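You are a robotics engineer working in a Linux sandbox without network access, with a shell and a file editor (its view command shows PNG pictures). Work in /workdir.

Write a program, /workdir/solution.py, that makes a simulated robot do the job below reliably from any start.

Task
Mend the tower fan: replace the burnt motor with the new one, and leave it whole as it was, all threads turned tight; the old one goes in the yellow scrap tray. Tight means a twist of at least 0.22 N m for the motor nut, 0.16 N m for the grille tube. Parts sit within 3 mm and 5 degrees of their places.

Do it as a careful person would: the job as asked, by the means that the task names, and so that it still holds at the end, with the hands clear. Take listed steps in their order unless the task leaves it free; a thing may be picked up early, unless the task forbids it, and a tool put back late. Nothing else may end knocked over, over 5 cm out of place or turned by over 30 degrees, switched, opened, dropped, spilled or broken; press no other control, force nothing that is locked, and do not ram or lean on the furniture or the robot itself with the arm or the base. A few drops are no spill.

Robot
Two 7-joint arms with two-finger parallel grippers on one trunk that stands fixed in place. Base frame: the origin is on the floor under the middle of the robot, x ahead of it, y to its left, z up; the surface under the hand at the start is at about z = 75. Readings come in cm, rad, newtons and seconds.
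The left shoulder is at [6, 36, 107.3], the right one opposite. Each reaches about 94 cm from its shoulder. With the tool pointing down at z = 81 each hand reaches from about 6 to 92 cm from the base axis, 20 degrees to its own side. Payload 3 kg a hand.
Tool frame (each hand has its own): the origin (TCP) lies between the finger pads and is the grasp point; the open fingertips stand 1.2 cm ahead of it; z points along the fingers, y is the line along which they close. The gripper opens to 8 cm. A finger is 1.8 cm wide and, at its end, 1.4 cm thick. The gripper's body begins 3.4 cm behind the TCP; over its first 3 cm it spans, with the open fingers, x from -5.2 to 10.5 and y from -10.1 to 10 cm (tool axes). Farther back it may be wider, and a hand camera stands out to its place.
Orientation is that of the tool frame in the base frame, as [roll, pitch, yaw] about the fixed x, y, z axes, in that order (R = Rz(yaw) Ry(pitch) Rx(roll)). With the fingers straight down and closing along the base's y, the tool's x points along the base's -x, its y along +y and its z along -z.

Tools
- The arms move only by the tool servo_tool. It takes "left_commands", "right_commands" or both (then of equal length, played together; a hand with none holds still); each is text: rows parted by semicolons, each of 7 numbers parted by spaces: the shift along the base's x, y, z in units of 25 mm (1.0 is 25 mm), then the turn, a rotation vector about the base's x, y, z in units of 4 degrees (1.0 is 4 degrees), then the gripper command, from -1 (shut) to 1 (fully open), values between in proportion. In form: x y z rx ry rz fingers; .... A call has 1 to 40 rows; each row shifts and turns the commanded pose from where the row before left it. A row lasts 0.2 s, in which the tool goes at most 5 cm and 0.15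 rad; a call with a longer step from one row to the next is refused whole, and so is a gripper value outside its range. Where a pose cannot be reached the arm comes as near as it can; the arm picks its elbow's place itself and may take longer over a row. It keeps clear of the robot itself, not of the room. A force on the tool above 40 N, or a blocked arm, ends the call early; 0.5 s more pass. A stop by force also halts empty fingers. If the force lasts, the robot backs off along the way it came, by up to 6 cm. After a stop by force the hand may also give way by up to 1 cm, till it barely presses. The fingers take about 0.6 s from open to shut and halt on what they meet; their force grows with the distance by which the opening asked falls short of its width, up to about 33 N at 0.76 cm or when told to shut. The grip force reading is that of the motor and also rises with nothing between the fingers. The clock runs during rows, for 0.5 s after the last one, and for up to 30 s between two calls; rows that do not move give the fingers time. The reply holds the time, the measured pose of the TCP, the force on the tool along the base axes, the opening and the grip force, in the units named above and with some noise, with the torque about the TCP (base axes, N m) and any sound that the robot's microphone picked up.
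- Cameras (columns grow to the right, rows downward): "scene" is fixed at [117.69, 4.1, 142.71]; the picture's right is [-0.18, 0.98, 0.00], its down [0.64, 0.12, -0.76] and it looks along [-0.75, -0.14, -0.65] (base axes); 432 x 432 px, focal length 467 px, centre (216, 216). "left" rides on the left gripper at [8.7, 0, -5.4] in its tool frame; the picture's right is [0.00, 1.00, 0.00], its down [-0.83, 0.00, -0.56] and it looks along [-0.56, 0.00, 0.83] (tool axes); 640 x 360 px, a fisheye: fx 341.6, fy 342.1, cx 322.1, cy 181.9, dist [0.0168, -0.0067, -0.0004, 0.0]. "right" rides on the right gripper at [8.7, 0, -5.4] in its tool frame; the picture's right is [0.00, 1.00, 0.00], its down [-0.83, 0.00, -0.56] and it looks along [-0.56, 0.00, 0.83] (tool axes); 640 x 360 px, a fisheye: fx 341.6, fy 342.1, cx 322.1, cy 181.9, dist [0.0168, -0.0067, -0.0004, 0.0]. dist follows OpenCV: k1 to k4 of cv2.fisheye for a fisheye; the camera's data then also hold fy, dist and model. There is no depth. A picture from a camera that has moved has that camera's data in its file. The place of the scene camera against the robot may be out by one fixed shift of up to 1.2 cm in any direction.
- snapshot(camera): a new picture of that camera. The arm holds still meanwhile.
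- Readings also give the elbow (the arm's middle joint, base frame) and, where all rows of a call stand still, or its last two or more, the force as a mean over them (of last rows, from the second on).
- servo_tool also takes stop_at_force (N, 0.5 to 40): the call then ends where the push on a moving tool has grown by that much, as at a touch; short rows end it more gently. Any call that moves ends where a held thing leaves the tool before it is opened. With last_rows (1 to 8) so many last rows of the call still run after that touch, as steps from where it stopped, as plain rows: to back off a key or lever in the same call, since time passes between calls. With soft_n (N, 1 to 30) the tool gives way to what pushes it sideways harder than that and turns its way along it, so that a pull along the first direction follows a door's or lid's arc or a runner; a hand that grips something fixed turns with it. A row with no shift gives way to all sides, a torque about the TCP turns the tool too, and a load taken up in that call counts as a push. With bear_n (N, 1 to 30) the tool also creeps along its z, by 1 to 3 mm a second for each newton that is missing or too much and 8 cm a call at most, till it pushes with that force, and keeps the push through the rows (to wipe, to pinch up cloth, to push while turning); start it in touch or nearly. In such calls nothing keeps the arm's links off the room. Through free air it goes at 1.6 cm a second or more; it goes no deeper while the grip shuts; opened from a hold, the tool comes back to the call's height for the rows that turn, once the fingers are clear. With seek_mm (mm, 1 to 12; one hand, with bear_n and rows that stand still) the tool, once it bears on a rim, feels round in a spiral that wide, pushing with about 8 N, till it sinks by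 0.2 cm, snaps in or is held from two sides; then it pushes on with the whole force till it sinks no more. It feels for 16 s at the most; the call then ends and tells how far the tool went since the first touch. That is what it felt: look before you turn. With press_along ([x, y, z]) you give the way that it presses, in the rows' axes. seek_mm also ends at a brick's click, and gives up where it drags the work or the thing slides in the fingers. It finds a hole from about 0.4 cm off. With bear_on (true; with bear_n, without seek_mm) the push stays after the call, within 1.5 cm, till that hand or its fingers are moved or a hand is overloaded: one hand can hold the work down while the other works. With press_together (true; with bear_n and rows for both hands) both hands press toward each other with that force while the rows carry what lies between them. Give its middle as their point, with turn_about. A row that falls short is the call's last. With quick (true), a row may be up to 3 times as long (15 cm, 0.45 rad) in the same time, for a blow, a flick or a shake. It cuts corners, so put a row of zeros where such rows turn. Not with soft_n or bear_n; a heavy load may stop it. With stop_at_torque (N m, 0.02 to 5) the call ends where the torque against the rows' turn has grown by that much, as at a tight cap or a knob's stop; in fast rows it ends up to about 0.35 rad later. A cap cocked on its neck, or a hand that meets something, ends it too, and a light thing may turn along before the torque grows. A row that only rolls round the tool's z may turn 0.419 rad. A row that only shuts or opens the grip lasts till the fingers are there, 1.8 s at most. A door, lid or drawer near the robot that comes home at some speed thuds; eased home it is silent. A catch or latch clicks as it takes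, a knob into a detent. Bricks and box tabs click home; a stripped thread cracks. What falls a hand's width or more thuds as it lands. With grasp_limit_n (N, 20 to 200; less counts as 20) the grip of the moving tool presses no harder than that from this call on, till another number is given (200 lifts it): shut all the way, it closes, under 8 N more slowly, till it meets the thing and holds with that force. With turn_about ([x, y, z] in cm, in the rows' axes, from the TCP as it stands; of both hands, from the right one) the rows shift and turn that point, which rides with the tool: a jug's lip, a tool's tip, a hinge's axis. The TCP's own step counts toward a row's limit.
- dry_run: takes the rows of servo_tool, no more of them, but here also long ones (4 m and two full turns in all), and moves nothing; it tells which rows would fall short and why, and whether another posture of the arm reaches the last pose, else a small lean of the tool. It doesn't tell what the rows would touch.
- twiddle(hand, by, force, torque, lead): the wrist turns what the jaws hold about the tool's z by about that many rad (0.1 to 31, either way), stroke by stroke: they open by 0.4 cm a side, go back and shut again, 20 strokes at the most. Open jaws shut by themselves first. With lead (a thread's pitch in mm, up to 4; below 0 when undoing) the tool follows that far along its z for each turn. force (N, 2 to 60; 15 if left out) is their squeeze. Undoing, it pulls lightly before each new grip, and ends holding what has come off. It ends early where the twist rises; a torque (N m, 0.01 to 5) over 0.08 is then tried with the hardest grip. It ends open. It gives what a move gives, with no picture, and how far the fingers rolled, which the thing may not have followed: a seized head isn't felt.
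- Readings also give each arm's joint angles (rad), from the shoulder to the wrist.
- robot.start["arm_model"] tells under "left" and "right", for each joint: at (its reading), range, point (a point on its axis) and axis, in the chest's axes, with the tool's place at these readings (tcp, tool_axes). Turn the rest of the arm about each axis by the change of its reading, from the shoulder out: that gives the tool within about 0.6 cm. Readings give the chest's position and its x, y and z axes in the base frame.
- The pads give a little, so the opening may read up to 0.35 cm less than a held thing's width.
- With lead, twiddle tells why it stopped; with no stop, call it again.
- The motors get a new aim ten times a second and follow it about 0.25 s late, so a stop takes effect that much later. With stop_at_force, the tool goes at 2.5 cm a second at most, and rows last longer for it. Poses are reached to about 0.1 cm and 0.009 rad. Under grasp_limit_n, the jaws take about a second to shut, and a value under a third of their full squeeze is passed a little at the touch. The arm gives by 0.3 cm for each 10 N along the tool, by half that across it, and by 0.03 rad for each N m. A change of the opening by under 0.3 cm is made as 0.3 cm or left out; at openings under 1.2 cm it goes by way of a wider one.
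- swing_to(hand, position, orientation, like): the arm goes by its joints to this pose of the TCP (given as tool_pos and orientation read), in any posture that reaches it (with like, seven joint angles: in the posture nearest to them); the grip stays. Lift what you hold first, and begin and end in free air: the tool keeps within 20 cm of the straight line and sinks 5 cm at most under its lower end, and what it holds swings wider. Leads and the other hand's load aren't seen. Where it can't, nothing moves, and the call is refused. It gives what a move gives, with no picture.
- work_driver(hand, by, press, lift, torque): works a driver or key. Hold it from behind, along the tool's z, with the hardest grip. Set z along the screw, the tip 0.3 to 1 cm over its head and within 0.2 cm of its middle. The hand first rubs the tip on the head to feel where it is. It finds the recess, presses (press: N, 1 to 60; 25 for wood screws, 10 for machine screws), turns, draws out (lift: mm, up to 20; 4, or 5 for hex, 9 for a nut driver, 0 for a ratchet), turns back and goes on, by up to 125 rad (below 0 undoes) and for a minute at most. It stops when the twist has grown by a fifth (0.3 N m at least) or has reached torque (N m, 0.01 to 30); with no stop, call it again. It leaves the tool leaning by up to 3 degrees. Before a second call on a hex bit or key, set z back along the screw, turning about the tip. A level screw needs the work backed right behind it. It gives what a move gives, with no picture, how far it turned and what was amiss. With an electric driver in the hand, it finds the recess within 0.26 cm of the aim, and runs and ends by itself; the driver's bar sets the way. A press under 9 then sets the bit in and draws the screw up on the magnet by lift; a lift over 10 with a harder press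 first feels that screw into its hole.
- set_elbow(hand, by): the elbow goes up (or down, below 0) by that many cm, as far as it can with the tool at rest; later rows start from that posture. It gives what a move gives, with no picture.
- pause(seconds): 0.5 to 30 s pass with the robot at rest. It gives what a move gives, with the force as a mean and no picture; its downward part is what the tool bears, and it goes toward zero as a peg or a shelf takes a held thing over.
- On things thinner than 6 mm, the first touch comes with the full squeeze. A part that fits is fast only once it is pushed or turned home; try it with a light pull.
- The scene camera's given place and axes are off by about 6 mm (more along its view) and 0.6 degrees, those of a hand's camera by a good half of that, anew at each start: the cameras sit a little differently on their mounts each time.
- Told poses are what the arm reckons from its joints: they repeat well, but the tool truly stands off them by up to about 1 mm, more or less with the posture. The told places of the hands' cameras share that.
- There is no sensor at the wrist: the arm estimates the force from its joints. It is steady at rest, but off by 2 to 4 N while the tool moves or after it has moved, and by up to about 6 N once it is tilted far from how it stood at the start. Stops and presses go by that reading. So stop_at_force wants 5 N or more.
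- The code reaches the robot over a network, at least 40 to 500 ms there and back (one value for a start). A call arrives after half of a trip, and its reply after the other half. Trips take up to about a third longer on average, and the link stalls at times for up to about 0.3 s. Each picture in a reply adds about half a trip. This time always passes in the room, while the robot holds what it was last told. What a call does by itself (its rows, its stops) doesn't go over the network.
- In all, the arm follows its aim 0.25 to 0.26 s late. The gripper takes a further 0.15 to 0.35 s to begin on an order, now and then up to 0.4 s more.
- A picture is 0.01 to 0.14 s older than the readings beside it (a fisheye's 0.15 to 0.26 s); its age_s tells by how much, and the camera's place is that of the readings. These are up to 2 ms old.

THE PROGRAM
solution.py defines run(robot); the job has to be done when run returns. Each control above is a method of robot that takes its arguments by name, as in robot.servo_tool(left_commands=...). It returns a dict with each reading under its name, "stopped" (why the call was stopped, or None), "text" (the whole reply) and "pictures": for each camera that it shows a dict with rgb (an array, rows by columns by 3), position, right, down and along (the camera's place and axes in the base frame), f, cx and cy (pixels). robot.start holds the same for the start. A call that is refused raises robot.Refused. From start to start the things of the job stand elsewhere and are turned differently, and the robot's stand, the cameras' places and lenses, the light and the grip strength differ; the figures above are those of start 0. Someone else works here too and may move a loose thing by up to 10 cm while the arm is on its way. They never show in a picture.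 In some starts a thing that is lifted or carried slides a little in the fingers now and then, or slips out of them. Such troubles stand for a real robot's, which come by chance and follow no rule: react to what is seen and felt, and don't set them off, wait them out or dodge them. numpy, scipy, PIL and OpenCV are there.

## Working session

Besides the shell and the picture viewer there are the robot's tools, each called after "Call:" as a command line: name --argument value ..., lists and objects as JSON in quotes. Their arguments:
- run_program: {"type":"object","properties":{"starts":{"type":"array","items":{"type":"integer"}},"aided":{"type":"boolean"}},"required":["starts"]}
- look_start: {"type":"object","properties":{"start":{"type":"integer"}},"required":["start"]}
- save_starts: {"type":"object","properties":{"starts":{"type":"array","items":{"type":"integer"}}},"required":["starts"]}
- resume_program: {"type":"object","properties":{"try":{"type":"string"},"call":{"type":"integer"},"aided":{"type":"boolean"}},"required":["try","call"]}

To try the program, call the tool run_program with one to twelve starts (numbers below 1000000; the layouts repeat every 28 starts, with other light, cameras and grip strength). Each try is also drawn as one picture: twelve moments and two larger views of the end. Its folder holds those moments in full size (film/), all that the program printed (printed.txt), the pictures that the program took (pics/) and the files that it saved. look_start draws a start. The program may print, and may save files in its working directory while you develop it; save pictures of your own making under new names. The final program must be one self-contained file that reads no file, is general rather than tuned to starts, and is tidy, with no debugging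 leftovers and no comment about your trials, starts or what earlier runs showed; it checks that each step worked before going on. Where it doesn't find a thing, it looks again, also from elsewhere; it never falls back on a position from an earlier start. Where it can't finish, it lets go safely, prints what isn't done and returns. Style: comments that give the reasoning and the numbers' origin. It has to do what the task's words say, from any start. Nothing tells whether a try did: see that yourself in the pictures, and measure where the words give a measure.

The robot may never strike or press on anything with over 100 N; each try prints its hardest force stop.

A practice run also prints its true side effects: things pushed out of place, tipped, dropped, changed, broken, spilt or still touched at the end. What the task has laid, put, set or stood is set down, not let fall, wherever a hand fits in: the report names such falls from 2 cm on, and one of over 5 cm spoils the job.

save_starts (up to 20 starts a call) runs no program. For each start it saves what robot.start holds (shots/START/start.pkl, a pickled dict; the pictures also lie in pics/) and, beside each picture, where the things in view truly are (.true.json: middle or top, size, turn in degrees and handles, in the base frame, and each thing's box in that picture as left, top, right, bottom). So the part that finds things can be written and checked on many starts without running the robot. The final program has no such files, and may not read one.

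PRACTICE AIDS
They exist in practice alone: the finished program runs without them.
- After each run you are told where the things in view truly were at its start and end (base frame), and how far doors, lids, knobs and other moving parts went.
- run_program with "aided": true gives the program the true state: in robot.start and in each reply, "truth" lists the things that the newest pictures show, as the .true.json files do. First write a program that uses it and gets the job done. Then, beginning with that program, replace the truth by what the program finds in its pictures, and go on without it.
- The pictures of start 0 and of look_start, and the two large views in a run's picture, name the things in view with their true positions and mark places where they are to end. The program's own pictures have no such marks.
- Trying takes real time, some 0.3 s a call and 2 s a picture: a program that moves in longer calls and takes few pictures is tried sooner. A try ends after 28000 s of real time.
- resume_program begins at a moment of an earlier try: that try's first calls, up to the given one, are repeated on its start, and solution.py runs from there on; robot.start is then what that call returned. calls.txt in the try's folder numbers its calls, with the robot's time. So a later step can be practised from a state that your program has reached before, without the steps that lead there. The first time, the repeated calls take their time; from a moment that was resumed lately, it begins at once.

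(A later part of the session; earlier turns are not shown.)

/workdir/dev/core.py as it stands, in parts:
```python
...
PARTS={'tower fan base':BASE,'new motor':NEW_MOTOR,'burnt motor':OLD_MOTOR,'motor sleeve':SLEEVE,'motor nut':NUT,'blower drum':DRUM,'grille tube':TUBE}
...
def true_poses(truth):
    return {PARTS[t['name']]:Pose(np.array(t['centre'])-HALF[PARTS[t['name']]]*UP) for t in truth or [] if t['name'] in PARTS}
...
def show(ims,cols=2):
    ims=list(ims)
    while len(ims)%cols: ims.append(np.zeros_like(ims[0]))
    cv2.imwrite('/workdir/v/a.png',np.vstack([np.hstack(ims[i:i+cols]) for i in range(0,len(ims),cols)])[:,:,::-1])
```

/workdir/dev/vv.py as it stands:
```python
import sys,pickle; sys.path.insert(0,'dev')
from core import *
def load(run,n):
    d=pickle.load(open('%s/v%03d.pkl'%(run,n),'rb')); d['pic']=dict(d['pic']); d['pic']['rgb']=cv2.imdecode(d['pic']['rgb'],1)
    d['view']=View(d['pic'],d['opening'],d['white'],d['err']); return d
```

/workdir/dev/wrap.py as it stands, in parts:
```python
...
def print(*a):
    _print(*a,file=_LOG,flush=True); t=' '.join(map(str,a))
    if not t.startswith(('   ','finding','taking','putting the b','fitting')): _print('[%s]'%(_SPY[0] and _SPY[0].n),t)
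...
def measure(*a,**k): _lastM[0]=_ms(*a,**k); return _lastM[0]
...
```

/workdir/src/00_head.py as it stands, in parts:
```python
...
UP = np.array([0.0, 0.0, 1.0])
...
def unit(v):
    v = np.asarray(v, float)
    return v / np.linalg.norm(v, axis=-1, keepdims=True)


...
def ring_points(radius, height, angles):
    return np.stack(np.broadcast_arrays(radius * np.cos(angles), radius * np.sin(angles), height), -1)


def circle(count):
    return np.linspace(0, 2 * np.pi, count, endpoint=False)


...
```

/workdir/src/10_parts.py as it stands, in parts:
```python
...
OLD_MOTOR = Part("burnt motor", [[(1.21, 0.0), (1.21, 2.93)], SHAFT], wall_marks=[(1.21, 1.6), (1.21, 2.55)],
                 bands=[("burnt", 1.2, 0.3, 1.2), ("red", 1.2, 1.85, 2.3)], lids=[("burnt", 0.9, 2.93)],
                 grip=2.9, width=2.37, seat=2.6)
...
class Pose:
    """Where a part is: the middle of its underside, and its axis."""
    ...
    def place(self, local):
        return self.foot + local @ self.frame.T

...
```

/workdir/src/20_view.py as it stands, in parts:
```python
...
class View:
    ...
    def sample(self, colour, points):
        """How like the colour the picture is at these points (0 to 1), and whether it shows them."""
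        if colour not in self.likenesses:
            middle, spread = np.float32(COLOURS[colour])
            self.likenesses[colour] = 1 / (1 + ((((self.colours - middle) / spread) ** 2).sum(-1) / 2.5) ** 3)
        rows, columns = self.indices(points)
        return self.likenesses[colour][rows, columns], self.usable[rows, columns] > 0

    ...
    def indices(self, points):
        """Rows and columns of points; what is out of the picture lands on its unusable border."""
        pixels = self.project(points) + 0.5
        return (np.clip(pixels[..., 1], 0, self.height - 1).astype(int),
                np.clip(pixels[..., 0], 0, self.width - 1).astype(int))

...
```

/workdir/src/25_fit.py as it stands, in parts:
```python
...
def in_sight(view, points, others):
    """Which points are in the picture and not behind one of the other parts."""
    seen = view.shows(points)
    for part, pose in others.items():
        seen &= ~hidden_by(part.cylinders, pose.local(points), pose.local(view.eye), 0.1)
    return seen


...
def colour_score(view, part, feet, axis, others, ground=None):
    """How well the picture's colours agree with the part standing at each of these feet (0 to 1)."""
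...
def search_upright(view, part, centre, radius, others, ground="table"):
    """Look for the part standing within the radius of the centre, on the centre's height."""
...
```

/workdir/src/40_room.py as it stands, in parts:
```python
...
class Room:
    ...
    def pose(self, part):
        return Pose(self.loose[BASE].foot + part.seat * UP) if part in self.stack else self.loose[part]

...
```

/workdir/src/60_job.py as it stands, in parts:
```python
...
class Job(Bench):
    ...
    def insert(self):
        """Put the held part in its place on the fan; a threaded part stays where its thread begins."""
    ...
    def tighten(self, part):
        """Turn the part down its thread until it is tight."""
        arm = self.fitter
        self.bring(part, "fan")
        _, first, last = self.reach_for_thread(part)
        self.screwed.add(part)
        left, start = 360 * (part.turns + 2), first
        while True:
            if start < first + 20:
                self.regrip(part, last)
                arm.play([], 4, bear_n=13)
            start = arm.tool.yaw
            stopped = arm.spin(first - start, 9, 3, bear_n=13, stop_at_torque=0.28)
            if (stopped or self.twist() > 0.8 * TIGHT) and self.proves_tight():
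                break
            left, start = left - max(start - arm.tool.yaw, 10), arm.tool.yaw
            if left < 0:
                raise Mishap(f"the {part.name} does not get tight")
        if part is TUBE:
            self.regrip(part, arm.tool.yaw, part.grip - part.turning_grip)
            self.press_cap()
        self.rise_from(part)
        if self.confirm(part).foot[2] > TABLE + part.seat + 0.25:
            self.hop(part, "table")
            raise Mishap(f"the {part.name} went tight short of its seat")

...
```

```bash
cd /workdir && for s in 1 3 4 8; do echo "=== $s"; awk '/fitting the motor nut/,/fitting the blower/' runs/027_start$s/log.txt | grep bear_n | sed -E 's/ d\[[^]]*\]//; s/stop_at_torque=0.28//; s/\(left hand\): the torque grew by the amount asked//; s/\(right hand\): the torque grew by the amount asked//' | cut -c1-170; done;  echo; echo TUBE4; awk '/fitting the grille/,0' runs/027_start4/log.txt | grep bear_n | sed -E 's/ d\[[^]]*\]//; s/stop_at_torque=0.28//; s/\(left hand\): the torque grew by the amount asked//; s/\(right hand\): the torque grew by the amount asked//' | cut -c1-170;  echo TUBE3; awk '/fitting the grille/,0' runs/027_start3/log.txt | grep bear_n | head -22| sed -E 's/ d\[[^]]*\]//; s/stop_at_torque=0.28//; s/\(left hand\): the torque grew by the amount asked//; s/\(right hand\): the torque grew by the amount asked//' | cut -c1-170
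```

```text
=== 1
   #228 398s(4) l n4 t0 -> [74.67  4.86 81.14] y70.5 l0.1 F[-7.3  5.1 14.1] T[-0.05 -0.02  0.1 ] w4.36 bear_n=13 
   #229 404s(22) l n32 t-260 -> [74.73  4.82 80.99] y170.9 l0.2 F[-7.   2.9 12.9] T[-0.25  0.02  0.05] w4.36 bear_n=13  
   #234 414s(4) l n4 t0 -> [74.7   4.86 80.93] y70.7 l0.1 F[-8.1  5.2 14.1] T[-0.25  0.14  0.03] w4.45 bear_n=13 
   #235 423s(30) l n32 t-260 -> [74.82  4.8  80.78] y170.4 l0.3 F[-7.2  3.  14.1] T[-0.12 -0.17  0.01] w4.45 bear_n=13  
   #240 433s(5) l n4 t0 -> [74.7   4.83 80.7 ] y70.6 l0.2 F[-6.5  2.2 13. ] T[-0.1   0.16  0.16] w4.39 bear_n=13 
   #241 440s(29) l n32 t-260 -> [74.71  4.85 80.53] y170.4 l0.3 F[-4.4  2.7 13. ] T[-0.16 -0.09 -0.06] w4.39 bear_n=13  
   #246 449s(6) l n4 t0 -> [74.67  4.87 80.54] y70.5 l0.1 F[-7.5  4.1 13. ] T[-0.11  0.1   0.16] w4.34 bear_n=13 
   #247 456s(30) l n32 t-260 -> [74.72  4.87 80.4 ] y170.8 l0.3 F[-4.9  5.3 14.4] T[-0.56  0.06  0.33] w4.34 bear_n=13  
   #248 458s(7) l n6 t-3 -> [74.73  4.86 80.4 ] y167.8 l0.4 F[-3.9  4.7 13.3] T[-0.32  0.29  0.22] w4.34 bear_n=15 
   #249 460s(7) l n6 t-3 -> [74.75  4.85 80.4 ] y164.7 l0.3 F[-6.5  4.2 15.8] T[-0.07  0.    0.22] w4.34 bear_n=15 
   #250 462s(7) l n6 t-3 -> [74.76  4.85 80.39] y161.7 l0.4 F[-4.9  4.9 16.7] T[-0.31  0.43  0.06] w4.34 bear_n=15 
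   #255 471s(5) l n4 t0 -> [74.64  4.87 80.52] y70.8 l0.0 F[-5.   2.9 12.2] T[0.15 0.24 0.13] w4.41 bear_n=13 
   #256 473s(7) l n32 t-260 -> [74.81  4.79 80.48] y20.2 l-0.3 F[-2.2 -0.2  1.2] T[-0.01  0.08  0.05] w4.41 bear_n=13  stopped in row 7 
   #257 475s(6) l n6 t-3 -> [74.89  4.79 80.5 ] y17.4 l-0.6 F[-4.   3.  14.6] T[0.04 0.08 0.24] w4.41 bear_n=15 
   #258 477s(6) l n6 t-3 -> [74.99  4.75 80.47] y14.5 l-0.5 F[-3.5  4.1 16.4] T[-0.04  0.08  0.37] w4.41 bear_n=15 
   #259 479s(7) l n6 t-3 -> [75.01  4.73 80.46] y11.9 l-0.5 F[-0.5  3.  14. ] T[-0.25  0.18  0.32] w4.41 bear_n=15 
   #260 480s(6) l n6 t-3 -> [75.04  4.7  80.45] y8.7 l-0.5 F[-1.5  3.4 14.1] T[-0.17  0.05  0.54] w4.41 bear_n=15 
=== 3
   #225 404s(4) l n4 t0 -> [76.84 13.17 81.06] y76.8 l-0.0 F[-5.6  0.6 11.9] T[ 0.21 -0.1  -0.04] w4.46 bear_n=13 
   #226 412s(25) l n32 t-260 -> [77.   13.23 80.89] y177.6 l0.4 F[-0.6  0.1 12.1] T[ 0.17 -0.05  0.09] w4.46 bear_n=13  
   #231 422s(5) l n4 t0 -> [76.84 13.18 80.78] y76.8 l-0.1 F[-2.8  0.5 11.4] T[0.23 0.16 0.03] w4.31 bear_n=13 
   #232 429s(27) l n32 t-260 -> [76.91 13.21 80.65] y177.5 l0.0 F[-2.3 -0.7 13.7] T[0.32 0.05 0.06] w4.31 bear_n=13  
   #237 438s(4) l n4 t0 -> [76.77 13.15 80.68] y77.0 l0.0 F[-6.   1.  13.8] T[0.21 0.11 0.01] w4.43 bear_n=13 
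   #238 446s(28) l n32 t-260 -> [76.93 13.21 80.54] y177.2 l0.3 F[-1.6  1.7 13. ] T[-0.18 -0.06 -0.03] w4.43 bear_n=13  
   #243 455s(6) l n4 t0 -> [76.82 13.16 80.46] y76.9 l0.1 F[-7.7 -0.1 14.3] T[ 0.39 -0.02  0.  ] w4.43 bear_n=13 
   #244 462s(31) l n32 t-260 -> [76.88 13.19 80.31] y177.2 l0.2 F[-4.4 -0.3 11.9] T[ 0.26 -0.05 -0.08] w4.43 bear_n=13  
   #249 472s(5) l n4 t0 -> [76.81 13.15 80.52] y77.1 l-0.2 F[-7.1  0.7 14.5] T[ 0.25 -0.05 -0.02] w4.43 bear_n=13 
   #250 474s(7) l n32 t-260 -> [76.83 13.18 80.47] y23.0 l-0.3 F[-1.9 -0.9  1. ] T[ 0.   -0.26  0.1 ] w4.40 bear_n=13  stopped in row 8 
   #251 476s(5) l n6 t-3 -> [76.98 13.18 80.46] y20.4 l-0.6 F[-6.3  0.8 15. ] T[ 0.21 -0.16  0.12] w4.40 bear_n=15 
   #252 478s(5) l n6 t-3 -> [77.1  13.21 80.41] y17.5 l-0.7 F[-3.6 -0.4 13.8] T[ 0.24 -0.25  0.15] w4.40 bear_n=15 
   #253 479s(3) l n26 t-200 -> [77.12 13.22 80.32] y15.8 l-0.7 F[-0.2 -1.3 -0.5] T[ 0.12 -0.1   0.16] w4.34 bear_n=13  stopped in row 2 
   #254 481s(6) l n6 t-3 -> [77.22 13.26 80.34] y13.4 l-0.9 F[-6.4  1.6 15.9] T[ 0.45 -0.2   0.36] w4.34 bear_n=15 
   #255 483s(7) l n6 t-3 -> [77.31 13.21 80.34] y10.6 l-0.8 F[-7.9  1.8 17.5] T[ 0.27 -0.23  0.18] w4.34 bear_n=15 
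   #256 485s(6) l n6 t-3 -> [77.3  13.19 80.34] y7.6 l-1.2 F[-0.9  1.  13.8] T[ 0.12 -0.23  0.3 ] w4.34 bear_n=15 
   #257 486s(7) l n6 t-3 -> [77.32 13.21 80.34] y4.4 l-1.1 F[-2.9 -0.3 16.8] T[ 0.39 -0.05  0.36] w4.34 bear_n=15 
   #258 488s(7) l n6 t-3 -> [77.33 13.21 80.33] y1.6 l-1.1 F[-2.3 -1.5 14.2] T[ 0.46 -0.25  0.39] w4.37 bear_n=15 
   #259 490s(7) l n6 t-3 -> [77.34 13.22 80.31] y-1.5 l-1.2 F[-2.2 -0.4 15.3] T[ 0.14 -0.06  0.62] w4.37 bear_n=15 
=== 4
   #221 446s(5) l n4 t0 -> [73.79 17.77 81.1 ] y80.0 l0.1 F[-4.8  1.3 11.8] T[-0.1   0.11  0.02] w4.46 bear_n=13 
   #222 456s(34) l n32 t-260 -> [74.02 17.81 80.91] y-179.8 l0.1 F[ 0.4  3.7 13.8] T[0.01 0.06 0.06] w4.46 bear_n=13  
   #227 466s(4) l n4 t0 -> [73.84 17.74 81.02] y79.7 l-0.1 F[-5.5  2.3 12. ] T[0.01 0.06 0.06] w4.40 bear_n=13 
   #228 475s(22) l n32 t-260 -> [74.01 17.83 80.84] y180.0 l0.1 F[-0.7  4.5 12.5] T[-0.29  0.15 -0.06] w4.40 bear_n=13  
   #233 486s(4) l n4 t0 -> [73.82 17.78 80.87] y79.7 l-0.3 F[-4.6  1.8 12.4] T[-0.05  0.05 -0.02] w4.43 bear_n=13 
   #234 496s(37) l n32 t-260 -> [73.9  17.85 80.72] y-140.4 l0.1 F[1.5 1.8 0.8] T[-0.16  0.07  0.11] w4.43 bear_n=13  stopped in row 25 
   #235 498s(8) l n6 t-3 -> [73.91 17.84 80.72] y-143.1 l0.2 F[-6.6  3.1 14.5] T[-0.24 -0.08  0.17] w4.43 bear_n=15 
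   #236 500s(8) l n6 t-3 -> [73.93 17.85 80.72] y-145.8 l0.2 F[-7.2  2.4 15.1] T[-0.13  0.02  0.17] w4.43 bear_n=15 
   #237 502s(9) l n7 t-34 -> [73.95 17.82 80.69] y179.6 l0.2 F[-6.3  2.8 13.2] T[-0.09  0.14  0.18] w4.43 bear_n=13  
   #242 512s(7) l n4 t0 -> [73.84 17.78 80.67] y79.9 l0.2 F[-6.5  2.4 13.1] T[0.03 0.21 0.23] w4.43 bear_n=13 
   #243 519s(35) l n32 t-260 -> [73.86 17.81 80.51] y-179.8 l0.4 F[-1.7  2.3 12.2] T[-0.22  0.09 -0.01] w4.43 bear_n=13  
   #248 529s(7) l n4 t0 -> [73.84 17.84 80.52] y79.8 l0.1 F[-4.4  2.3 12.7] T[-0.19 -0.03  0.01] w4.43 bear_n=13 
   #249 531s(9) l n32 t-260 -> [73.86 17.81 80.49] y34.6 l0.0 F[ 0.4 -1.   1.7] T[-0.04  0.14  0.04] w4.43 bear_n=13  stopped in row 7 
   #250 533s(5) l n6 t-3 -> [73.95 17.84 80.48] y31.9 l-0.2 F[-2.9  1.7 13.5] T[-0.07 -0.02  0.35] w4.43 bear_n=15 
   #251 535s(5) l n6 t-3 -> [74.01 17.83 80.46] y28.9 l-0.1 F[-5.   2.7 17.5] T[-0.17  0.02  0.35] w4.43 bear_n=15 
   #252 537s(6) l n6 t-3 -> [74.08 17.86 80.39] y25.9 l-0.4 F[-0.8  1.5 15.3] T[-0.36  0.07  0.12] w4.37 bear_n=15 
   #253 539s(7) l n6 t-3 -> [74.09 17.86 80.39] y23.4 l-0.3 F[ 0.5  1.3 14.2] T[-0.16 -0.08  0.39] w4.37 bear_n=15 
   #254 541s(6) l n6 t-3 -> [74.1  17.85 80.38] y19.9 l-0.3 F[-0.6  1.6 14.5] T[-0.28 -0.24  0.44] w4.37 bear_n=15 
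   #255 543s(7) l n6 t-3 -> [74.11 17.85 80.38] y17.4 l-0.2 F[-0.8  1.3 15.4] T[-0.16  0.08  0.36] w4.37 bear_n=15 
=== 8
   #267 487s(4) l n4 t0 -> [79.15  9.64 81.1 ] y75.5 l-0.1 F[-5.8  1.  14.2] T[ 0.42  0.04 -0.02] w4.41 bear_n=13 
   #268 488s(4) l n32 t-260 -> [79.1   9.66 81.1 ] y56.0 l-0.2 F[ 1.1 -1.2  1.5] T[0.13 0.07 0.27] w4.41 bear_n=13  stopped in row 3 
   #269 490s(5) l n6 t-3 -> [79.11  9.66 81.09] y52.9 l-0.2 F[-7.6  3.1 16.5] T[0.45 0.17 0.25] w4.41 bear_n=15 
   #270 492s(5) l n6 t-3 -> [79.11  9.66 81.09] y49.8 l-0.3 F[-6.6  3.7 14.7] T[ 0.24 -0.01  0.2 ] w4.41 bear_n=15 
   #271 494s(6) l n6 t-3 -> [79.12  9.67 81.09] y46.8 l-0.3 F[-6.8  3.1 15.7] T[0.14 0.18 0.35] w4.41 bear_n=15 
   #272 496s(5) l n6 t-3 -> [79.13  9.67 81.08] y43.7 l-0.4 F[-7.4  2.9 15.5] T[0.24 0.21 0.15] w4.41 bear_n=15 
   #273 497s(6) l n6 t-3 -> [79.14  9.67 81.08] y40.5 l-0.4 F[-7.   3.8 14.8] T[0.08 0.23 0.14] w4.41 bear_n=15 
   #274 506s(28) l n29 t-225 -> [79.4   9.75 80.95] y175.7 l0.2 F[ 5.8  2.2 12.5] T[0.21 0.22 0.34] w4.41 bear_n=13  
   #275 508s(6) l n6 t-3 -> [79.4   9.74 80.95] y172.3 l0.3 F[ 1.7  2.3 14.8] T[0.15 0.1  0.28] w4.41 bear_n=15 
   #276 510s(6) l n6 t-3 -> [79.4   9.73 80.95] y169.6 l0.2 F[ 0.9  2.3 16. ] T[ 0.14 -0.17  0.09] w4.41 bear_n=15 
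   #281 520s(5) l n4 t0 -> [78.98  9.65 80.8 ] y75.4 l-0.2 F[-3.8  0.2 13.2] T[0.31 0.09 0.12] w4.43 bear_n=13 
   #282 531s(44) l n32 t-260 -> [79.3   9.56 80.66] y175.3 l0.1 F[ 5.2 -1.8 12.6] T[0.19 0.04 0.16] w4.41 bear_n=13  
   #287 540s(5) l n4 t0 -> [79.07  9.75 80.64] y74.9 l0.1 F[-4.4  2.1 13.6] T[0.26 0.16 0.23] w4.43 bear_n=13 
   #288 547s(27) l n32 t-260 -> [78.99  9.61 80.48] y175.5 l-0.1 F[-8.5 -1.3 12.1] T[ 0.54 -0.18  0.14] w4.43 bear_n=13  
   #293 556s(6) l n4 t0 -> [79.06  9.73 80.46] y75.2 l-0.3 F[-3.   1.3 13.7] T[0.41 0.27 0.33] w4.30 bear_n=13 
   #294 563s(33) l n32 t-260 -> [79.03  9.68 80.35] y175.4 l-0.2 F[-4.8 -0.5 12.3] T[0.13 0.   0.24] w4.30 bear_n=13  
   #299 572s(5) l n4 t0 -> [79.08  9.76 80.54] y74.9 l-0.1 F[-5.4  0.4 13.9] T[0.33 0.06 0.26] w4.43 bear_n=13 
   #300 575s(9) l n32 t-260 -> [79.12  9.69 80.5 ] y10.2 l-0.2 F[1.5 0.1 1.5] T[ 0.17 -0.1   0.2 ] w4.43 bear_n=13  stopped in row 9 
   #301 576s(6) l n6 t-3 -> [79.2   9.64 80.5 ] y7.7 l-0.3 F[-5.   2.3 14.1] T[ 0.22 -0.02  0.37] w4.43 bear_n=15 
   #302 578s(7) l n6 t-3 -> [79.22  9.64 80.5 ] y4.9 l-0.6 F[-3.   1.1 14. ] T[0.12 0.11 0.47] w4.43 bear_n=15 
   #303 580s(5) l n6 t-3 -> [79.31  9.65 80.46] y1.9 l-0.4 F[-1.2  1.5 15.5] T[0.17 0.13 0.59] w4.43 bear_n=15 

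TUBE4
   #306 635s(8) l n4 t0 -> [74.03 17.66 90.43] y79.9 l0.1 F[-6.   2.5 12. ] T[0.   0.05 0.04] w5.64 bear_n=13 
   #307 646s(59) l n32 t-260 -> [74.41 17.64 90.23] y-179.6 l0.5 F[ 5.6  0.3 13.3] T[-0.24 -0.02  0.19] w5.64 bear_n=13  
   #312 655s(7) l n4 t0 -> [74.2  17.73 90.2 ] y79.8 l-0.1 F[ 3.   1.1 11.7] T[-0.03  0.52  0.09] w5.70 bear_n=13 
   #313 664s(41) l n32 t-260 -> [74.05 17.74 89.9 ] y-179.7 l0.3 F[-4.1  1.6 13.6] T[-0.26 -0.23  0.13] w5.70 bear_n=13  
   #318 674s(8) l n4 t0 -> [74.09 17.74 89.95] y79.8 l0.2 F[-0.2  1.6 12.9] T[-0.01  0.28  0.18] w5.67 bear_n=13 
   #319 680s(35) l n32 t-260 -> [74.12 17.82 89.74] y-141.8 l0.1 F[-0.2  1.7  2.3] T[-0.04 -0.02  0.22] w5.64 bear_n=13  stopped in row 26 
   #320 682s(10) l n6 t-3 -> [74.14 17.81 89.73] y-144.4 l0.3 F[-5.   3.2 14.9] T[-0.14  0.13  0.45] w5.64 bear_n=15 
   #321 684s(7) l n6 t-3 -> [74.16 17.81 89.73] y-147.8 l0.4 F[-4.8  3.6 15.7] T[-0.2   0.16  0.27] w5.62 bear_n=15 
   #322 686s(8) l n6 t-3 -> [74.16 17.81 89.72] y-150.5 l0.5 F[-2.   2.5 13.9] T[-0.03  0.1   0.3 ] w5.64 bear_n=15 
   #323 688s(11) l n6 t-3 -> [74.28 17.85 89.73] y-153.2 l0.3 F[-1.4  4.5 14.1] T[-0.33 -0.03  0.47] w5.64 bear_n=15 
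   #324 690s(11) l n6 t-3 -> [74.31 17.77 89.7 ] y-156.1 l0.4 F[ 0.3  1.7 15.4] T[-0.12  0.    0.39] w5.64 bear_n=15 
   #329 700s(15) l n12 t0 -> [74.1  17.71 91.29] y-157.1 l0.9 F[-7.2  3.1 24.3] T[-0.07  0.    0.06] w5.62 bear_n=26 
TUBE3
   #310 576s(7) l n4 t0 -> [77.25 13.15 90.55] y77.2 l0.2 F[-1.1  0.5 12.4] T[ 0.14  0.12 -0.05] w5.67 bear_n=13 
   #311 584s(44) l n32 t-260 -> [77.32 13.19 90.36] y177.0 l0.4 F[-1.4  0.1 12.7] T[0.16 0.05 0.05] w5.67 bear_n=13  
   #316 593s(7) l n4 t0 -> [77.27 13.14 90.39] y77.2 l0.1 F[-3.4 -1.4 13.9] T[0.26 0.29 0.09] w5.67 bear_n=13 
   #317 600s(31) l n32 t-260 -> [77.38 13.18 90.18] y177.3 l0.5 F[-0.3 -0.7 13.3] T[ 0.04 -0.18 -0.03] w5.67 bear_n=13  
   #322 610s(8) l n4 t0 -> [77.24 13.11 90.1 ] y76.9 l0.2 F[-0.3 -0.1 11.7] T[ 0.26  0.18 -0.12] w5.70 bear_n=13 
   #323 612s(12) l n32 t-260 -> [77.21 13.14 90.07] y39.9 l0.1 F[-1.4 -1.9  1.9] T[ 0.23 -0.14  0.06] w5.70 bear_n=13  stopped in row 6 
   #324 614s(10) l n6 t-3 -> [77.24 13.14 90.06] y37.0 l-0.1 F[-5.6  0.5 15. ] T[0.29 0.04 0.14] w5.70 bear_n=15 
   #325 616s(10) l n6 t-3 -> [77.27 13.14 90.06] y34.1 l-0.1 F[-6.7  0.5 14.5] T[ 0.33 -0.16  0.11] w5.70 bear_n=15 
   #326 620s(27) l n28 t-217 -> [77.45 13.12 89.89] y-131.6 l0.0 F[ 0.2 -2.   0.2] T[ 0.11 -0.11 -0.02] w5.67 bear_n=13  stopped in row 20 
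   #327 622s(8) l n6 t-3 -> [77.47 13.1  89.88] y-134.5 l0.2 F[-5.5 -0.9 13.9] T[0.34 0.02 0.09] w5.67 bear_n=15 
   #328 624s(7) l n6 t-3 -> [77.49 13.1  89.88] y-137.6 l0.3 F[-4.   2.  14.9] T[0.24 0.06 0.16] w5.67 bear_n=15 
   #329 625s(4) l n9 t-45 -> [77.61 13.1  89.89] y-139.4 l0.3 F[-0.2 -1.5  1.4] T[ 0.17 -0.26  0.07] w5.67 bear_n=13  stopped in row 2 
   #330 627s(8) l n6 t-3 -> [77.63 13.09 89.89] y-142.2 l0.4 F[-3.6 -0.9 15.4] T[ 0.31 -0.02  0.17] w5.67 bear_n=15 
   #331 629s(10) l n6 t-3 -> [77.64 13.09 89.88] y-145.1 l0.3 F[-2.9  0.6 15. ] T[ 0.22 -0.26  0.16] w5.67 bear_n=15 
   #332 630s(5) l n8 t-38 -> [77.65 13.07 89.88] y-146.4 l0.5 F[-0.2 -0.9  1.6] T[ 0.17 -0.08  0.02] w5.67 bear_n=13  stopped in row 2 
   #333 632s(9) l n6 t-3 -> [77.69 13.06 89.86] y-148.7 l0.6 F[-5.5  0.5 14.9] T[0.33 0.04 0.17] w5.67 bear_n=15 
   #334 634s(9) l n6 t-3 -> [77.71 13.07 89.85] y-151.8 l0.8 F[-6.2  0.4 16. ] T[0.25 0.07 0.24] w5.67 bear_n=15 
   #335 635s(7) l n7 t-31 -> [77.83 13.06 89.83] y-175.4 l0.7 F[-0.8 -0.8  1.2] T[ 0.42 -0.09 -0.03] w5.64 bear_n=13  stopped in row 4 
   #336 637s(8) l n6 t-3 -> [77.85 13.05 89.83] y-178.1 l1.0 F[-5.   1.  15.2] T[0.29 0.   0.15] w5.64 bear_n=15 
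   #337 639s(8) l n6 t-3 -> [77.93 13.09 89.81] y178.8 l1.1 F[-6.   4.  15.4] T[ 0.22 -0.04  0.19] w5.64 bear_n=15 
   #342 649s(8) l n4 t0 -> [77.27 13.03 89.96] y76.7 l0.7 F[ 4.8 -2.7 12.5] T[0.38 0.18 0.  ] w5.70 bear_n=13 
   #343 650s(6) l n32 t-259 -> [77.24 12.97 89.91] y61.1 l0.5 F[ 1.  -0.7  0.4] T[ 0.01 -0.06 -0.09] w5.70 bear_n=13  stopped in row 3 
```

```bash
cd /workdir && awk '/fitting the grille tube/,0' runs/027_start8/log.txt | cut -c1-200 | head -40; grep -n -B12 -A12 'burnt motor was not' runs/027_start8/log.txt | cut -c1-200
```

```text
fitting the grille tube
   #325 614s(2) l n1 d[0. 0. 0.] t0 -> [79.22  9.64 94.77] y-19.7 l-0.3 F[ 0.1 -1.1  1.3] T[ 0.3  -0.01  0.22] w7.41 
   #326 616s(2) l n9 d[-17.11   0.34  -1.37] t-5 -> [62.03 10.01 93.43] y-24.8 l-12.0 F[ 0.8 -0.8  2. ] T[0.27 0.15 0.19] w7.41 
   #327 look 
      sight grille tube [62.12 10.01 75.  ] e0.98 c0.84 err[-0.08 -0.09  0.  ] tilt0 yaw-146.0
   #328 617s(1) l n3 d[ 0.09  0.   -0.03] t-0 -> [62.19 10.01 93.41] y-24.8 l-12.0 F[-0.1 -0.6  1.5] T[ 0.2  -0.1   0.37] w7.41 
   #329 620s(3) l n10 d[-0.07  0.   -4.42] t0 -> [62.08 10.   89.01] y-24.8 l-11.9 F[ 1.7 -0.3  2.9] T[0.07 0.06 0.3 ] w7.41 stop_at_force=8 
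   #330 622s(3) l n1 d[0. 0. 0.] t0 -> [62.08 10.02 89.01] y-24.8 l-12.0 F[1.6 0.1 3. ] T[0.01 0.03 0.28] w5.65 
   #331 624s(5) l n7 d[0.  0.  1.6] t0 -> [62.05 10.02 90.61] y-24.8 l-12.0 F[ 0.9 -0.4  0.2] T[0.14 0.07 0.1 ] w5.65 stop_at_force=15 
   #332 look 
      held grille tube change [-0.07  0.03 -0.16] -0.2deg e0.81 c0.83 fit err[-0.18 -0.18  0.07] tilt0 yaw-146.0 nominal err[-0.2  -0.21 -0.1 ] tilt0 yaw-146.0
   #333 628s(13) l n17 d[ 0.   0.  16.7] t0 -> [ 62.1   10.02 107.36] y-24.8 l-12.0 F[-0.3 -1.1  0.6] T[ 0.35 -0.11  0.21] w5.65 
   #334 look 
      held grille tube change [-0.07  0.03 -0.15] -0.2deg e0.83 c0.95 fit err[-0.12 -0.12  0.02] tilt0 yaw-146.0 nominal err[-0.14 -0.14 -0.14] tilt0 yaw-146.0
   #335 631s(9) l n11 d[16.94 -0.42 -0.05] t5 -> [ 78.97   9.61 107.25] y-20.0 l-11.9 F[-0.4  0.3  0.6] T[ 0.01 -0.11  0.12] w5.65 
   #336 look 
      held grille tube change [-0.07  0.03 -0.16] -0.2deg e0.82 c0.94 fit err[-0.17 -0.14  0.01] tilt1 yaw-142.0 nominal err[-0.18 -0.16 -0.15] tilt1 yaw-142.0
      sight base None nothing FAILED
again: the base is not where it was expected
   #337 636s(16) l n20 d[ -9.01  14.4  -16.64] t9 -> [70.   24.02 90.68] y-10.9 l-11.9 F[ 1.1 -1.4  2.2] T[0.32 0.21 0.32] w5.65 
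   #338 look 
      held grille tube change [-0.06  0.03 -0.16] -0.3deg e0.81 c0.78 fit err[-0.14 -0.16  0.05] tilt0 yaw-133.0 nominal err[-0.15 -0.19 -0.12] tilt0 yaw-133.0
   #339 637s(3) l n3 d[ 0.    0.   -0.97] t0 -> [70.01 24.02 89.7 ] y-10.9 l-11.9 F[ 2.  -1.7  2.9] T[0.42 0.28 0.4 ] w5.65 stop_at_force=8 
   #340 640s(7) l n13 d[ 0.    0.   -1.39] t0 -> [70.04 24.01 88.99] y-10.9 l-12.0 F[ 0.6 -1.9  4. ] T[ 0.29 -0.09  0.17] w5.65 stop_at_force=5 stopped in row 10 (left hand): FORCE
   #341 641s(2) l n1 d[0. 0. 0.] t0 -> [70.01 23.99 88.99] y-10.9 l-12.0 F[ 0.8 -1.9  3. ] T[0.44 0.   0.39] w7.43 
   #342 643s(3) l n6 d[0.   0.   4.41] t0 -> [69.99 23.99 93.38] y-10.9 l-12.0 F[ 1.3 -1.5  1.2] T[0.54 0.3  0.  ] w7.43 
   #343 644s(1) l n1 d[0. 0. 0.] t0 -> [69.98 23.99 93.36] y-10.9 l-12.0 F[ 1.4 -1.4  1.2] T[ 0.54  0.3  -0.01] w7.43 
   #344 645s(2) l n3 d[0.1  0.01 0.04] t0 -> [70.13 24.01 93.44] y-10.4 l-12.0 F[ 0.9 -1.   1.1] T[0.28 0.16 0.17] w7.43 
   #345 look 
      sight grille tube [69.98 23.96 75.  ] e0.95 c0.87 err[-0.12 -0.14  0.  ] tilt0 yaw-133.0
   #346 646s(2) l n3 d[-0.15 -0.05 -0.04] t-0 -> [69.98 23.99 93.35] y-10.4 l-12.0 F[1.4 0.3 1.5] T[0.27 0.37 0.11] w7.43 
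   #347 649s(4) l n10 d[ 0.   -0.03 -4.36] t0 -> [69.98 23.97 89.08] y-10.4 l-12.0 F[ 0.1 -0.5  3.1] T[ 0.3  -0.1   0.36] w7.43 stop_at_force=8 
   #348 650s(3) l n1 d[0. 0. 0.] t0 -> [69.98 23.98 89.09] y-10.4 l-12.0 F[ 0.  -0.3  3.1] T[ 0.31 -0.12  0.32] w5.63 
   #349 652s(5) l n7 d[0.  0.  1.6] t0 -> [69.97 23.95 90.71] y-10.4 l-12.0 F[-0.6 -1.1 -1. ] T[0.4  0.12 0.18] w5.63 stop_at_force=15 
   #350 look 
      held grille tube change [-0.07  0.03 -0.15] -0.2deg e0.86 c0.77 fit err[-0.2  -0.08  0.11] tilt0 yaw-133.0 nominal err[-0.22 -0.1  -0.06] tilt0 yaw-133.0
   #351 657s(12) l n17 d[ 0.    0.   16.68] t0 -> [ 69.97  23.97 107.3 ] y-10.4 l-12.0 F[ 0.6 -1.4  0.5] T[0.19 0.1  0.02] w5.63 
   #352 look 
      held grille tube change [-0.06  0.03 -0.16] -0.1deg e0.88 c0.98 fit err[-0.11 -0.1   0.07] tilt0 yaw-133.0 nominal err[-0.13 -0.12 -0.1 ] tilt0 yaw-133.0
   #353 660s(8) l n11 d[  9.11 -14.39   0.09] t-9 -> [ 79.03   9.62 107.33] y-20.1 l-11.9 F[ 1.8 -0.1 -0.1] T[0.21 0.15 0.2 ] w5.63 
197-   #155 look 
198-      held burnt motor change [ 0.02  0.01 -0.24] -0.1deg e0.93 c0.73 fit err[-0.25 -0.02  0.18] tilt1 yaw-144.0 nominal err[-0.24 -0.03 -0.06] tilt1 yaw-144.0
199-   #156 285s(3) l n3 d[ 0.    0.   -0.82] t0 -> [ 62.   -14.01  78.68] y-41.8 l-0.0 F[0.4 0.  3.5] T[0.29 0.08 0.09] w2.33 stop_at_force=8 
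200-   #157 288s(5) l n14 d[ 0.    0.   -1.49] t0 -> [ 62.02 -13.99  77.93] y-41.7 l-0.0 F[0.6 0.5 4. ] T[0.22 0.03 0.11] w2.33 stop_at_force=5 stopped in row 10 (left hand): FORCE
201-   #158 289s(2) l n1 d[0. 0. 0.] t0 -> [ 62.01 -13.98  77.92] y-41.8 l-0.0 F[0.5 0.5 3.6] T[0.21 0.05 0.12] w4.14 
202-   #159 291s(2) l n7 d[0.   0.   4.88] t0 -> [ 62.   -14.01  82.82] y-41.8 l-0.1 F[1.7 0.  2.3] T[0.15 0.22 0.05] w4.14 
203-   #160 297s(7) l n26 d[-20.02  43.88  31.49] t32 -> [ 41.99  29.94 114.31] y-9.9 l0.0 F[ 0.2 -2.5  3.1] T[ 0.66 -0.01  0.04] w4.14 
204-   #161 306s(10) r n40 d[ 20.02  15.87 -19.58] t192 -> [ 62.1  -13.98  94.86] y-158.6 l0.0 F[-0.6 -0.2  0. ] T[-0.26  0.02 -0.15] w8.00 
205-   #162 look 
206-   #163 314s(10) r n38 d[-9.42 -3.64 11.14] t-180 -> [ 52.65 -17.59 105.96] y21.7 l-0.2 F[-1.2 -0.1  0. ] T[-0.03 -0.03 -0.16] w8.00 
207-   #164 look 
208-      sight base [80.08 10.11 75.  ] e0.95 c0.93 err[0.88 0.31 0.  ] tilt0 yaw-122.0
209:again: the burnt motor was not where it was expected
210-   #165 317s(3) r n1 d[0. 0. 0.] t0 -> [ 52.65 -17.59 105.96] y21.7 l-0.2 F[-1.3 -0.1  0. ] T[-0.03 -0.05 -0.16] w8.00 
211-   #166 325s(9) r n38 d[  9.85   3.62 -11.26] t180 -> [ 62.39 -13.95  94.73] y-158.9 l0.2 F[-0.9 -0.2  1.1] T[-0.09  0.09 -0.09] w8.00 
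212-   #167 look 
213-   #168 330s(6) r n21 d[-0.38 -0.04 -8.03] t-90 -> [ 61.99 -13.92  86.68] y111.7 l-0.1 F[-0.6 -0.5 -0.4] T[ 0.05  0.1  -0.04] w8.00 
214-   #169 look 
215-   #170 335s(6) r n21 d[0.14 0.07 8.02] t-90 -> [ 62.14 -13.85  94.75] y21.6 l0.1 F[-0.8 -1.2  0.9] T[-0.12 -0.03 -0.02] w8.00 
216-   #171 look 
217-   #172 341s(7) r n21 d[ 0.2  -0.13 -8.05] t-90 -> [ 62.27 -13.98  86.66] y-68.8 l0.0 F[-0.2 -0.7  0.3] T[-0.04  0.16 -0.04] w8.00 
218-   #173 look 
219-      calibrated right [ 0.11 -0.03  0.09 -0.17  0.03 -0.  ] err[ 0.07 -0.    0.  ] tilt0 yaw-144.0
220-   #174 342s(2) r n1 d[0. 0. 0.] t0 -> [ 62.28 -13.99  86.66] y-68.8 l0.0 F[-0.3 -0.7  0.3] T[-0.04  0.15 -0.05] w4.20 
221-   #175 345s(3) r n10 d[-0.11 -0.01 -3.86] t30 -> [ 62.18 -13.95  82.82] y-38.8 l0.0 F[-0.7  0.   0.2] T[-0.15  0.   -0.1 ] w4.20 
```

```bash
cd /workdir && cat dev/core.py; cat mont.py; cat runs/027_start4/printed.txt | tail -20
```

```text
import glob,pickle,json,sys,time
for _f in sorted(glob.glob('/workdir/src/*.py')): exec(compile(open(_f).read(),_f,'exec'))
np.set_printoptions(precision=2,suppress=True,linewidth=200)
PARTS={'tower fan base':BASE,'new motor':NEW_MOTOR,'burnt motor':OLD_MOTOR,'motor sleeve':SLEEVE,'motor nut':NUT,'blower drum':DRUM,'grille tube':TUBE}
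HALF={BASE:2,NEW_MOTOR:2.4,OLD_MOTOR:2.4,SLEEVE:.78,NUT:1.6,DRUM:5.15,TUBE:6.6}
def true_poses(truth):
    return {PARTS[t['name']]:Pose(np.array(t['centre'])-HALF[PARTS[t['name']]]*UP) for t in truth or [] if t['name'] in PARTS}
def shot(s):
    st=pickle.load(open(f'/workdir/shots/{s}/start.pkl','rb')); T=[]
    for c in('scene','left','right'): T+=json.load(open(f'/workdir/shots/{s}/pics/000_{c}.true.json'))['things']
    return st,T
def draw(view,items,scale=1):
    im=cv2.resize(view.pic['rgb'],None,fx=scale,fy=scale,interpolation=cv2.INTER_CUBIC)
    for part,pose,others in items:
        for p in view.project(pose.place(visible_edges(view,part,pose,others)[0])): cv2.circle(im,tuple(np.round((p+.5)*scale-.5).astype(int)),1,(255,0,0),-1)
    return im
def show(ims,cols=2):
    ims=list(ims)
    while len(ims)%cols: ims.append(np.zeros_like(ims[0]))
    cv2.imwrite('/workdir/v/a.png',np.vstack([np.hstack(ims[i:i+cols]) for i in range(0,len(ims),cols)])[:,:,::-1])
import sys,cv2,numpy as np,glob
# usage: mont.py cols scale files...
c=int(sys.argv[1]); sc=float(sys.argv[2]); f=sys.argv[3:]
a=[cv2.imread(x) for x in f]
H=max(x.shape[0] for x in a);W=max(x.shape[1] for x in a)
b=[]
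for x,n in zip(a,f):
    y=np.zeros((H,W,3),np.uint8); y[:x.shape[0],:x.shape[1]]=x
    y=cv2.resize(y,None,fx=sc,fy=sc,interpolation=cv2.INTER_CUBIC if sc>1 else cv2.INTER_AREA)
    cv2.putText(y,n.split('/')[-1][:-4],(3,14),0,.5,(0,0,255),1); b.append(y)
while len(b)%c:b.append(np.zeros_like(b[0]))
cv2.imwrite('/workdir/v/a.png',np.vstack([np.hstack(b[i:i+c]) for i in range(0,len(b),c)]))
[332] The fan is mended.
[333] REAL 1598 s, cpu 14 s, calls 333, pics 61
```

```bash
cd /workdir
python3 - <<'E'
import sys; sys.path.insert(0,'dev')
from vv import *
ims=[]
d=load('runs/027_start8',336); v=d['view']; ims.append(v.pic['rgb'])
d=load('runs/027_start4',290) if 0 else None
import glob
d=load('runs/027_start1',293); ims.append(d['view'].pic['rgb'])
d=load('runs/027_start8',162); ims.append(d['view'].pic['rgb'])
d=load('runs/027_start8',164); ims.append(d['view'].pic['rgb'])
show(ims)
E
```

```text
(no output)
```

View /workdir/v/a.png

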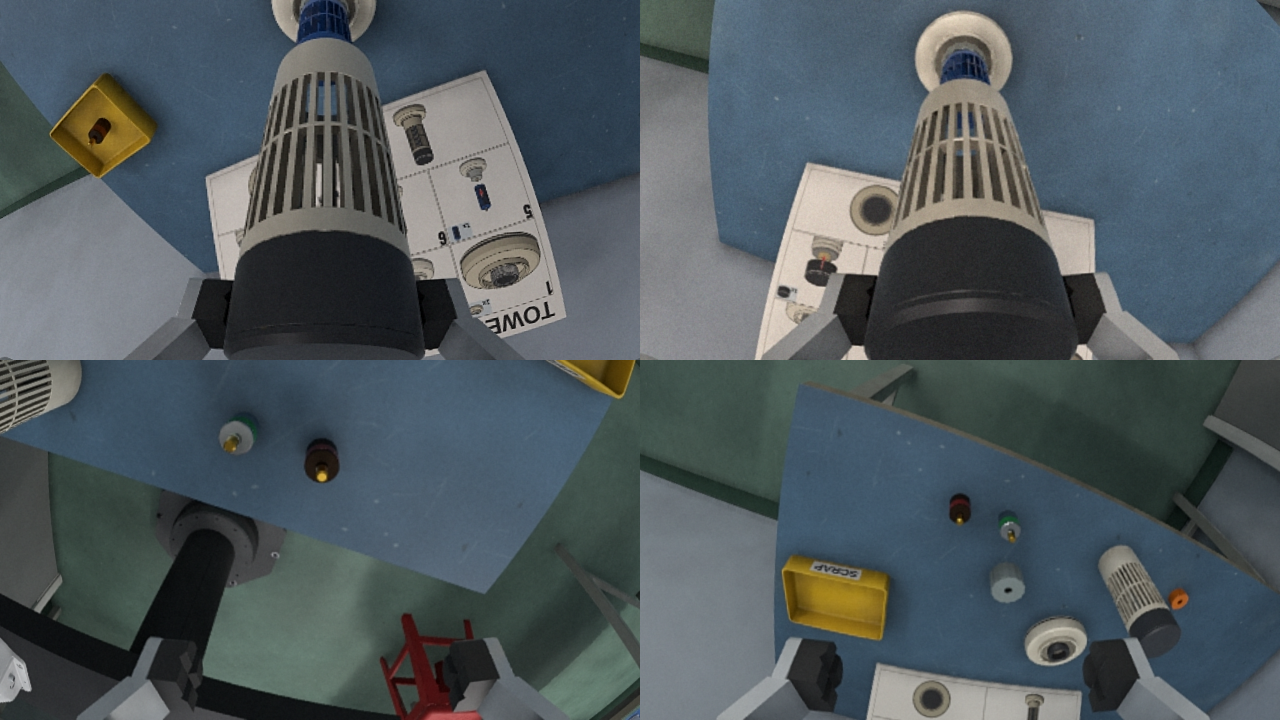

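```bash
cd /workdir && python3 - <<'E'
import sys; sys.path.insert(0,'dev')
from vv import *
for n in (162,164,167,169,171,173):
    d=load('runs/027_start8',n); v=d['view']
    tp=true_poses(d['truth']); 
    if OLD_MOTOR not in tp: print(n,'no'); continue
    p=tp[OLD_MOTOR]
    s=measure(v,OLD_MOTOR,Pose(p.foot),{})
    print(n,p.foot,s.pose.foot,'e%.2f c%.2f'%(s.edges,s.colours),'ground',colour_score(v,OLD_MOTOR,s.pose.foot[None],UP,{},'table'), 'white',d['white'])
    for colour,points,normals in OLD_MOTOR.patches:
        w=s.pose.foot+points; seen=(unit(v.eye-w)*normals).sum(1)>0.2
        r,c=v.indices(w[seen]); print('    ',colour,np.median(v.colours[r,c],0),v.colours[r,c].std(0),v.sample(colour,w[seen])[0].mean().round(2), np.median(v.pic['rgb'][r,c],0))
    r=search_upright(v,OLD_MOTOR,np.array([62,-14,75.]),4,{}); print('   search',r and (r.pose.foot,r.edges,r.colours))
E
```

```text
162 [ 62.1 -14.   75. ] [ 62.02 -14.    75.  ] e0.98 c0.41 ground [0.41] white [-0.29  0.19  4.33]
     burnt [ 0.21 -0.01 -1.31] [0.15 0.04 0.2 ] 0.11 [12.  15.  18.5]
     red [ 0.61 -0.05 -0.94] [0.06 0.02 0.09] 0.35 [34.5 23.5 27. ]
     burnt [ 0.55 -0.47 -1.  ] [0.03 0.24 0.53] 0.65 [33.5 25.  18. ]
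   search (array([ 62.01, -14.  ,  75.  ]), np.float32(1.0), np.float64(0.4318832808070712))
164 [ 62.1 -14.   75. ] [ 61.95 -14.2   75.  ] e0.63 c0.27 ground [0.27] white [-0.29  0.19  4.33]
     burnt [ 0.05 -0.02 -0.22] [0.04 0.02 0.22] 0.01 [48.5 62.5 74.5]
     red [ 0.42 -0.16 -1.18] [0.23 0.09 0.15] 0.3 [18.  14.5 14. ]
     burnt [ 0.6  -0.36 -1.04] [0.24 0.28 0.13] 0.57 [36.5 22.  16.5]
   search (array([ 62.5 , -13.97,  75.  ]), np.float32(0.9318182), np.float64(0.6225760191679001))
167 [ 62.1 -14.   75. ] [ 62.01 -13.99  75.  ] e0.98 c0.53 ground [0.53] white [-0.29  0.19  4.33]
     burnt [ 0.28 -0.01 -1.37] [0.27 0.02 0.08] 0.25 [ 9.5 10.5 14.5]
     red [ 0.71 -0.06 -0.91] [0.06 0.01 0.08] 0.57 [38. 22. 26.]
     burnt [ 0.55 -0.47 -1.  ] [0.03 0.23 0.56] 0.65 [33.5 24.5 18. ]
   search (array([ 62.01, -13.99,  75.  ]), np.float32(0.9777933), np.float64(0.5340598358048333))
169 [ 62.1 -14.   75. ] [ 62.12 -13.85  75.  ] e0.96 c0.70 ground [0.7] white [-0.29  0.19  4.33]
     burnt [ 0.38 -0.14 -1.48] [0.17 0.08 0.27] 0.31 [14.5 12.5 13. ]
     red [ 1.04 -0.07 -0.81] [0.14 0.04 0.15] 0.83 [55.  23.5 26.5]
     burnt [ 0.58 -0.5  -1.25] [0.05 0.16 0.48] 0.83 [25.  17.5 12.5]
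   search (array([ 62.13, -13.85,  75.  ]), np.float32(0.9550562), np.float64(0.7008007884025574))
171 [ 62.1 -14.   75. ] [ 62.34 -13.97  75.  ] e0.93 c0.65 ground [0.65] white [-0.29  0.19  4.33]
     burnt [ 0.43 -0.1  -0.84] [0.26 0.04 0.06] 0.18 [30.5 24.  24.5]
     red [ 0.92 -0.11 -0.54] [0.06 0.01 0.06] 0.85 [68.5 33.5 37. ]
     burnt [ 0.56 -0.51 -1.18] [0.04 0.23 0.39] 0.77 [28. 20. 13.]
   search (array([ 62.34, -13.98,  75.  ]), np.float32(0.9310345), np.float64(0.6484765529632569))
173 [ 62.1 -14.   75. ] [ 62.22 -14.18  75.  ] e0.96 c0.64 ground [0.64] white [-0.29  0.19  4.33]
     burnt [ 0.24 -0.1  -1.86] [0.14 0.07 0.27] 0.16 [ 8.5  9.  11. ]
     red [ 1.   -0.04 -1.1 ] [0.1  0.02 0.16] 0.84 [37.  16.5 20.5]
     burnt [ 0.57 -0.48 -1.2 ] [0.04 0.24 0.31] 0.79 [27.5 20.  14. ]
   search (array([ 62.22, -14.18,  75.  ]), np.float32(0.94382024), np.float64(0.6409252862135569))
```

```bash
cd /workdir && cat > dev/colstat.py <<'E'
# colour statistics of parts on the table, from the saved looks (aided: truth; unaided: the program's own poses)
import sys; sys.path.insert(0,'dev')
from vv import *
import collections,os
want=sys.argv[1]; part=[p for n,p in PARTS.items() if want in n][0]
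for run in sorted(sum([glob.glob('runs/'+a) for a in sys.argv[2:]],[])):
    out=collections.defaultdict(list); sc=[]
    for f in sorted(glob.glob(run+'/v*.pkl')):
        d=load(run,int(f[-7:-4])); v=d['view']
        tp=true_poses(d['truth']) or {p:Pose(*d['loose'][p.name]) for p in PARTS.values() if p.name in d['loose']}
        if part not in tp or tp[part].foot[2]>75.5: continue
        if d['held'] and d['held'][0]==part.name: continue
        others={p:q for p,q in tp.items() if p is not part}
        if d['held']: others[[p for p in PARTS.values() if p.name==d['held'][0]][0]]=Pose(v.tool_pos+v.tool_rot@d['held'][1],v.tool_rot@d['held'][2])
        p=tp[part]
        if not in_sight(v,p.place(np.vstack([ring_points(part.radius,z,circle(8)) for z in(0,part.height)])),others).all() or np.linalg.norm(v.eye-p.foot)>45: continue
        s=measure(v,part,Pose(p.foot),others)
        if s.edges<0.7: continue
        sc.append(s.colours)
        for i,(colour,points,normals) in enumerate(part.patches):
            w=s.pose.foot+points; seen=(unit(v.eye-w)*normals).sum(1)>0.2
            if seen.sum()>2: r,c=v.indices(w[seen]); out[i,colour].append(v.colours[r,c])
    if sc:
        print(run,'n%d colours min %.2f med %.2f'%(len(sc),min(sc),np.median(sc)))
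        for k,a in out.items(): a=np.vstack(a); print('      ',k,np.percentile(a,15,axis=0),np.median(a,0),np.percentile(a,85,axis=0))
E
python3 dev/colstat.py burnt '025*' '026*' '027*'
```

```text
runs/025_start11 n6 colours min 0.59 med 0.75
       (0, 'burnt') [ 0.59 -1.79 -1.76] [ 0.7  -1.48 -1.37] [ 0.81 -1.22 -0.91]
       (1, 'red') [ 0.7  -1.54 -1.24] [ 0.81 -1.35 -1.01] [ 1.03 -1.11 -0.73]
       (2, 'burnt') [ 0.57 -1.07 -1.2 ] [ 0.59 -0.57 -1.01] [ 0.62 -0.48 -0.85]
runs/025_start4 n6 colours min 0.67 med 0.81
       (0, 'burnt') [ 0.58 -1.8  -1.93] [ 0.67 -1.61 -1.42] [ 0.84 -1.38 -1.15]
       (1, 'red') [ 0.65 -1.61 -1.52] [ 0.82 -1.41 -1.16] [ 1.02 -1.15 -1.06]
       (2, 'burnt') [ 0.55 -1.2  -1.63] [ 0.6  -0.64 -1.38] [ 0.64 -0.5  -1.13]
runs/027_start1 n2 colours min 0.67 med 0.74
       (0, 'burnt') [ 0.63 -1.93 -2.04] [ 0.75 -1.61 -1.9 ] [ 0.86 -1.32 -1.51]
       (1, 'red') [ 0.77 -1.88 -1.55] [ 0.97 -1.6  -1.34] [ 1.05 -1.39 -1.01]
       (2, 'burnt') [ 0.54 -1.42 -1.63] [ 0.56 -0.54 -1.23] [ 0.69 -0.44 -1.  ]
runs/027_start3 n2 colours min 0.79 med 0.83
       (0, 'burnt') [ 0.54 -1.67 -1.95] [ 0.76 -1.39 -1.81] [ 0.85 -1.24 -0.6 ]
       (1, 'red') [ 0.9  -1.56 -1.47] [ 1.04 -1.45 -1.36] [ 1.16 -1.14 -1.21]
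       (2, 'burnt') [ 0.54 -1.3  -1.81] [ 0.58 -0.5  -1.29] [ 0.7  -0.45 -1.21]
runs/027_start4 n3 colours min 0.82 med 0.84
       (0, 'burnt') [ 0.67 -1.79 -1.98] [ 0.73 -1.59 -1.82] [ 0.86 -1.26 -1.32]
       (1, 'red') [ 0.78 -1.69 -1.58] [ 1.06 -1.49 -1.38] [ 1.14 -1.31 -1.04]
       (2, 'burnt') [ 0.55 -1.55 -1.81] [ 0.58 -0.67 -1.31] [ 0.7  -0.47 -1.12]
runs/027_start8 n8 colours min 0.41 med 0.64
       (0, 'burnt') [ 0.16 -1.18 -1.74] [ 0.42 -0.16 -1.41] [ 0.72 -0.01 -0.86]
       (1, 'red') [ 0.71 -1.24 -1.12] [ 1.   -0.09 -0.93] [ 1.16 -0.03 -0.62]
       (2, 'burnt') [ 0.49 -0.88 -1.37] [ 0.56 -0.49 -1.18] [ 0.6  -0.44 -0.63]
```

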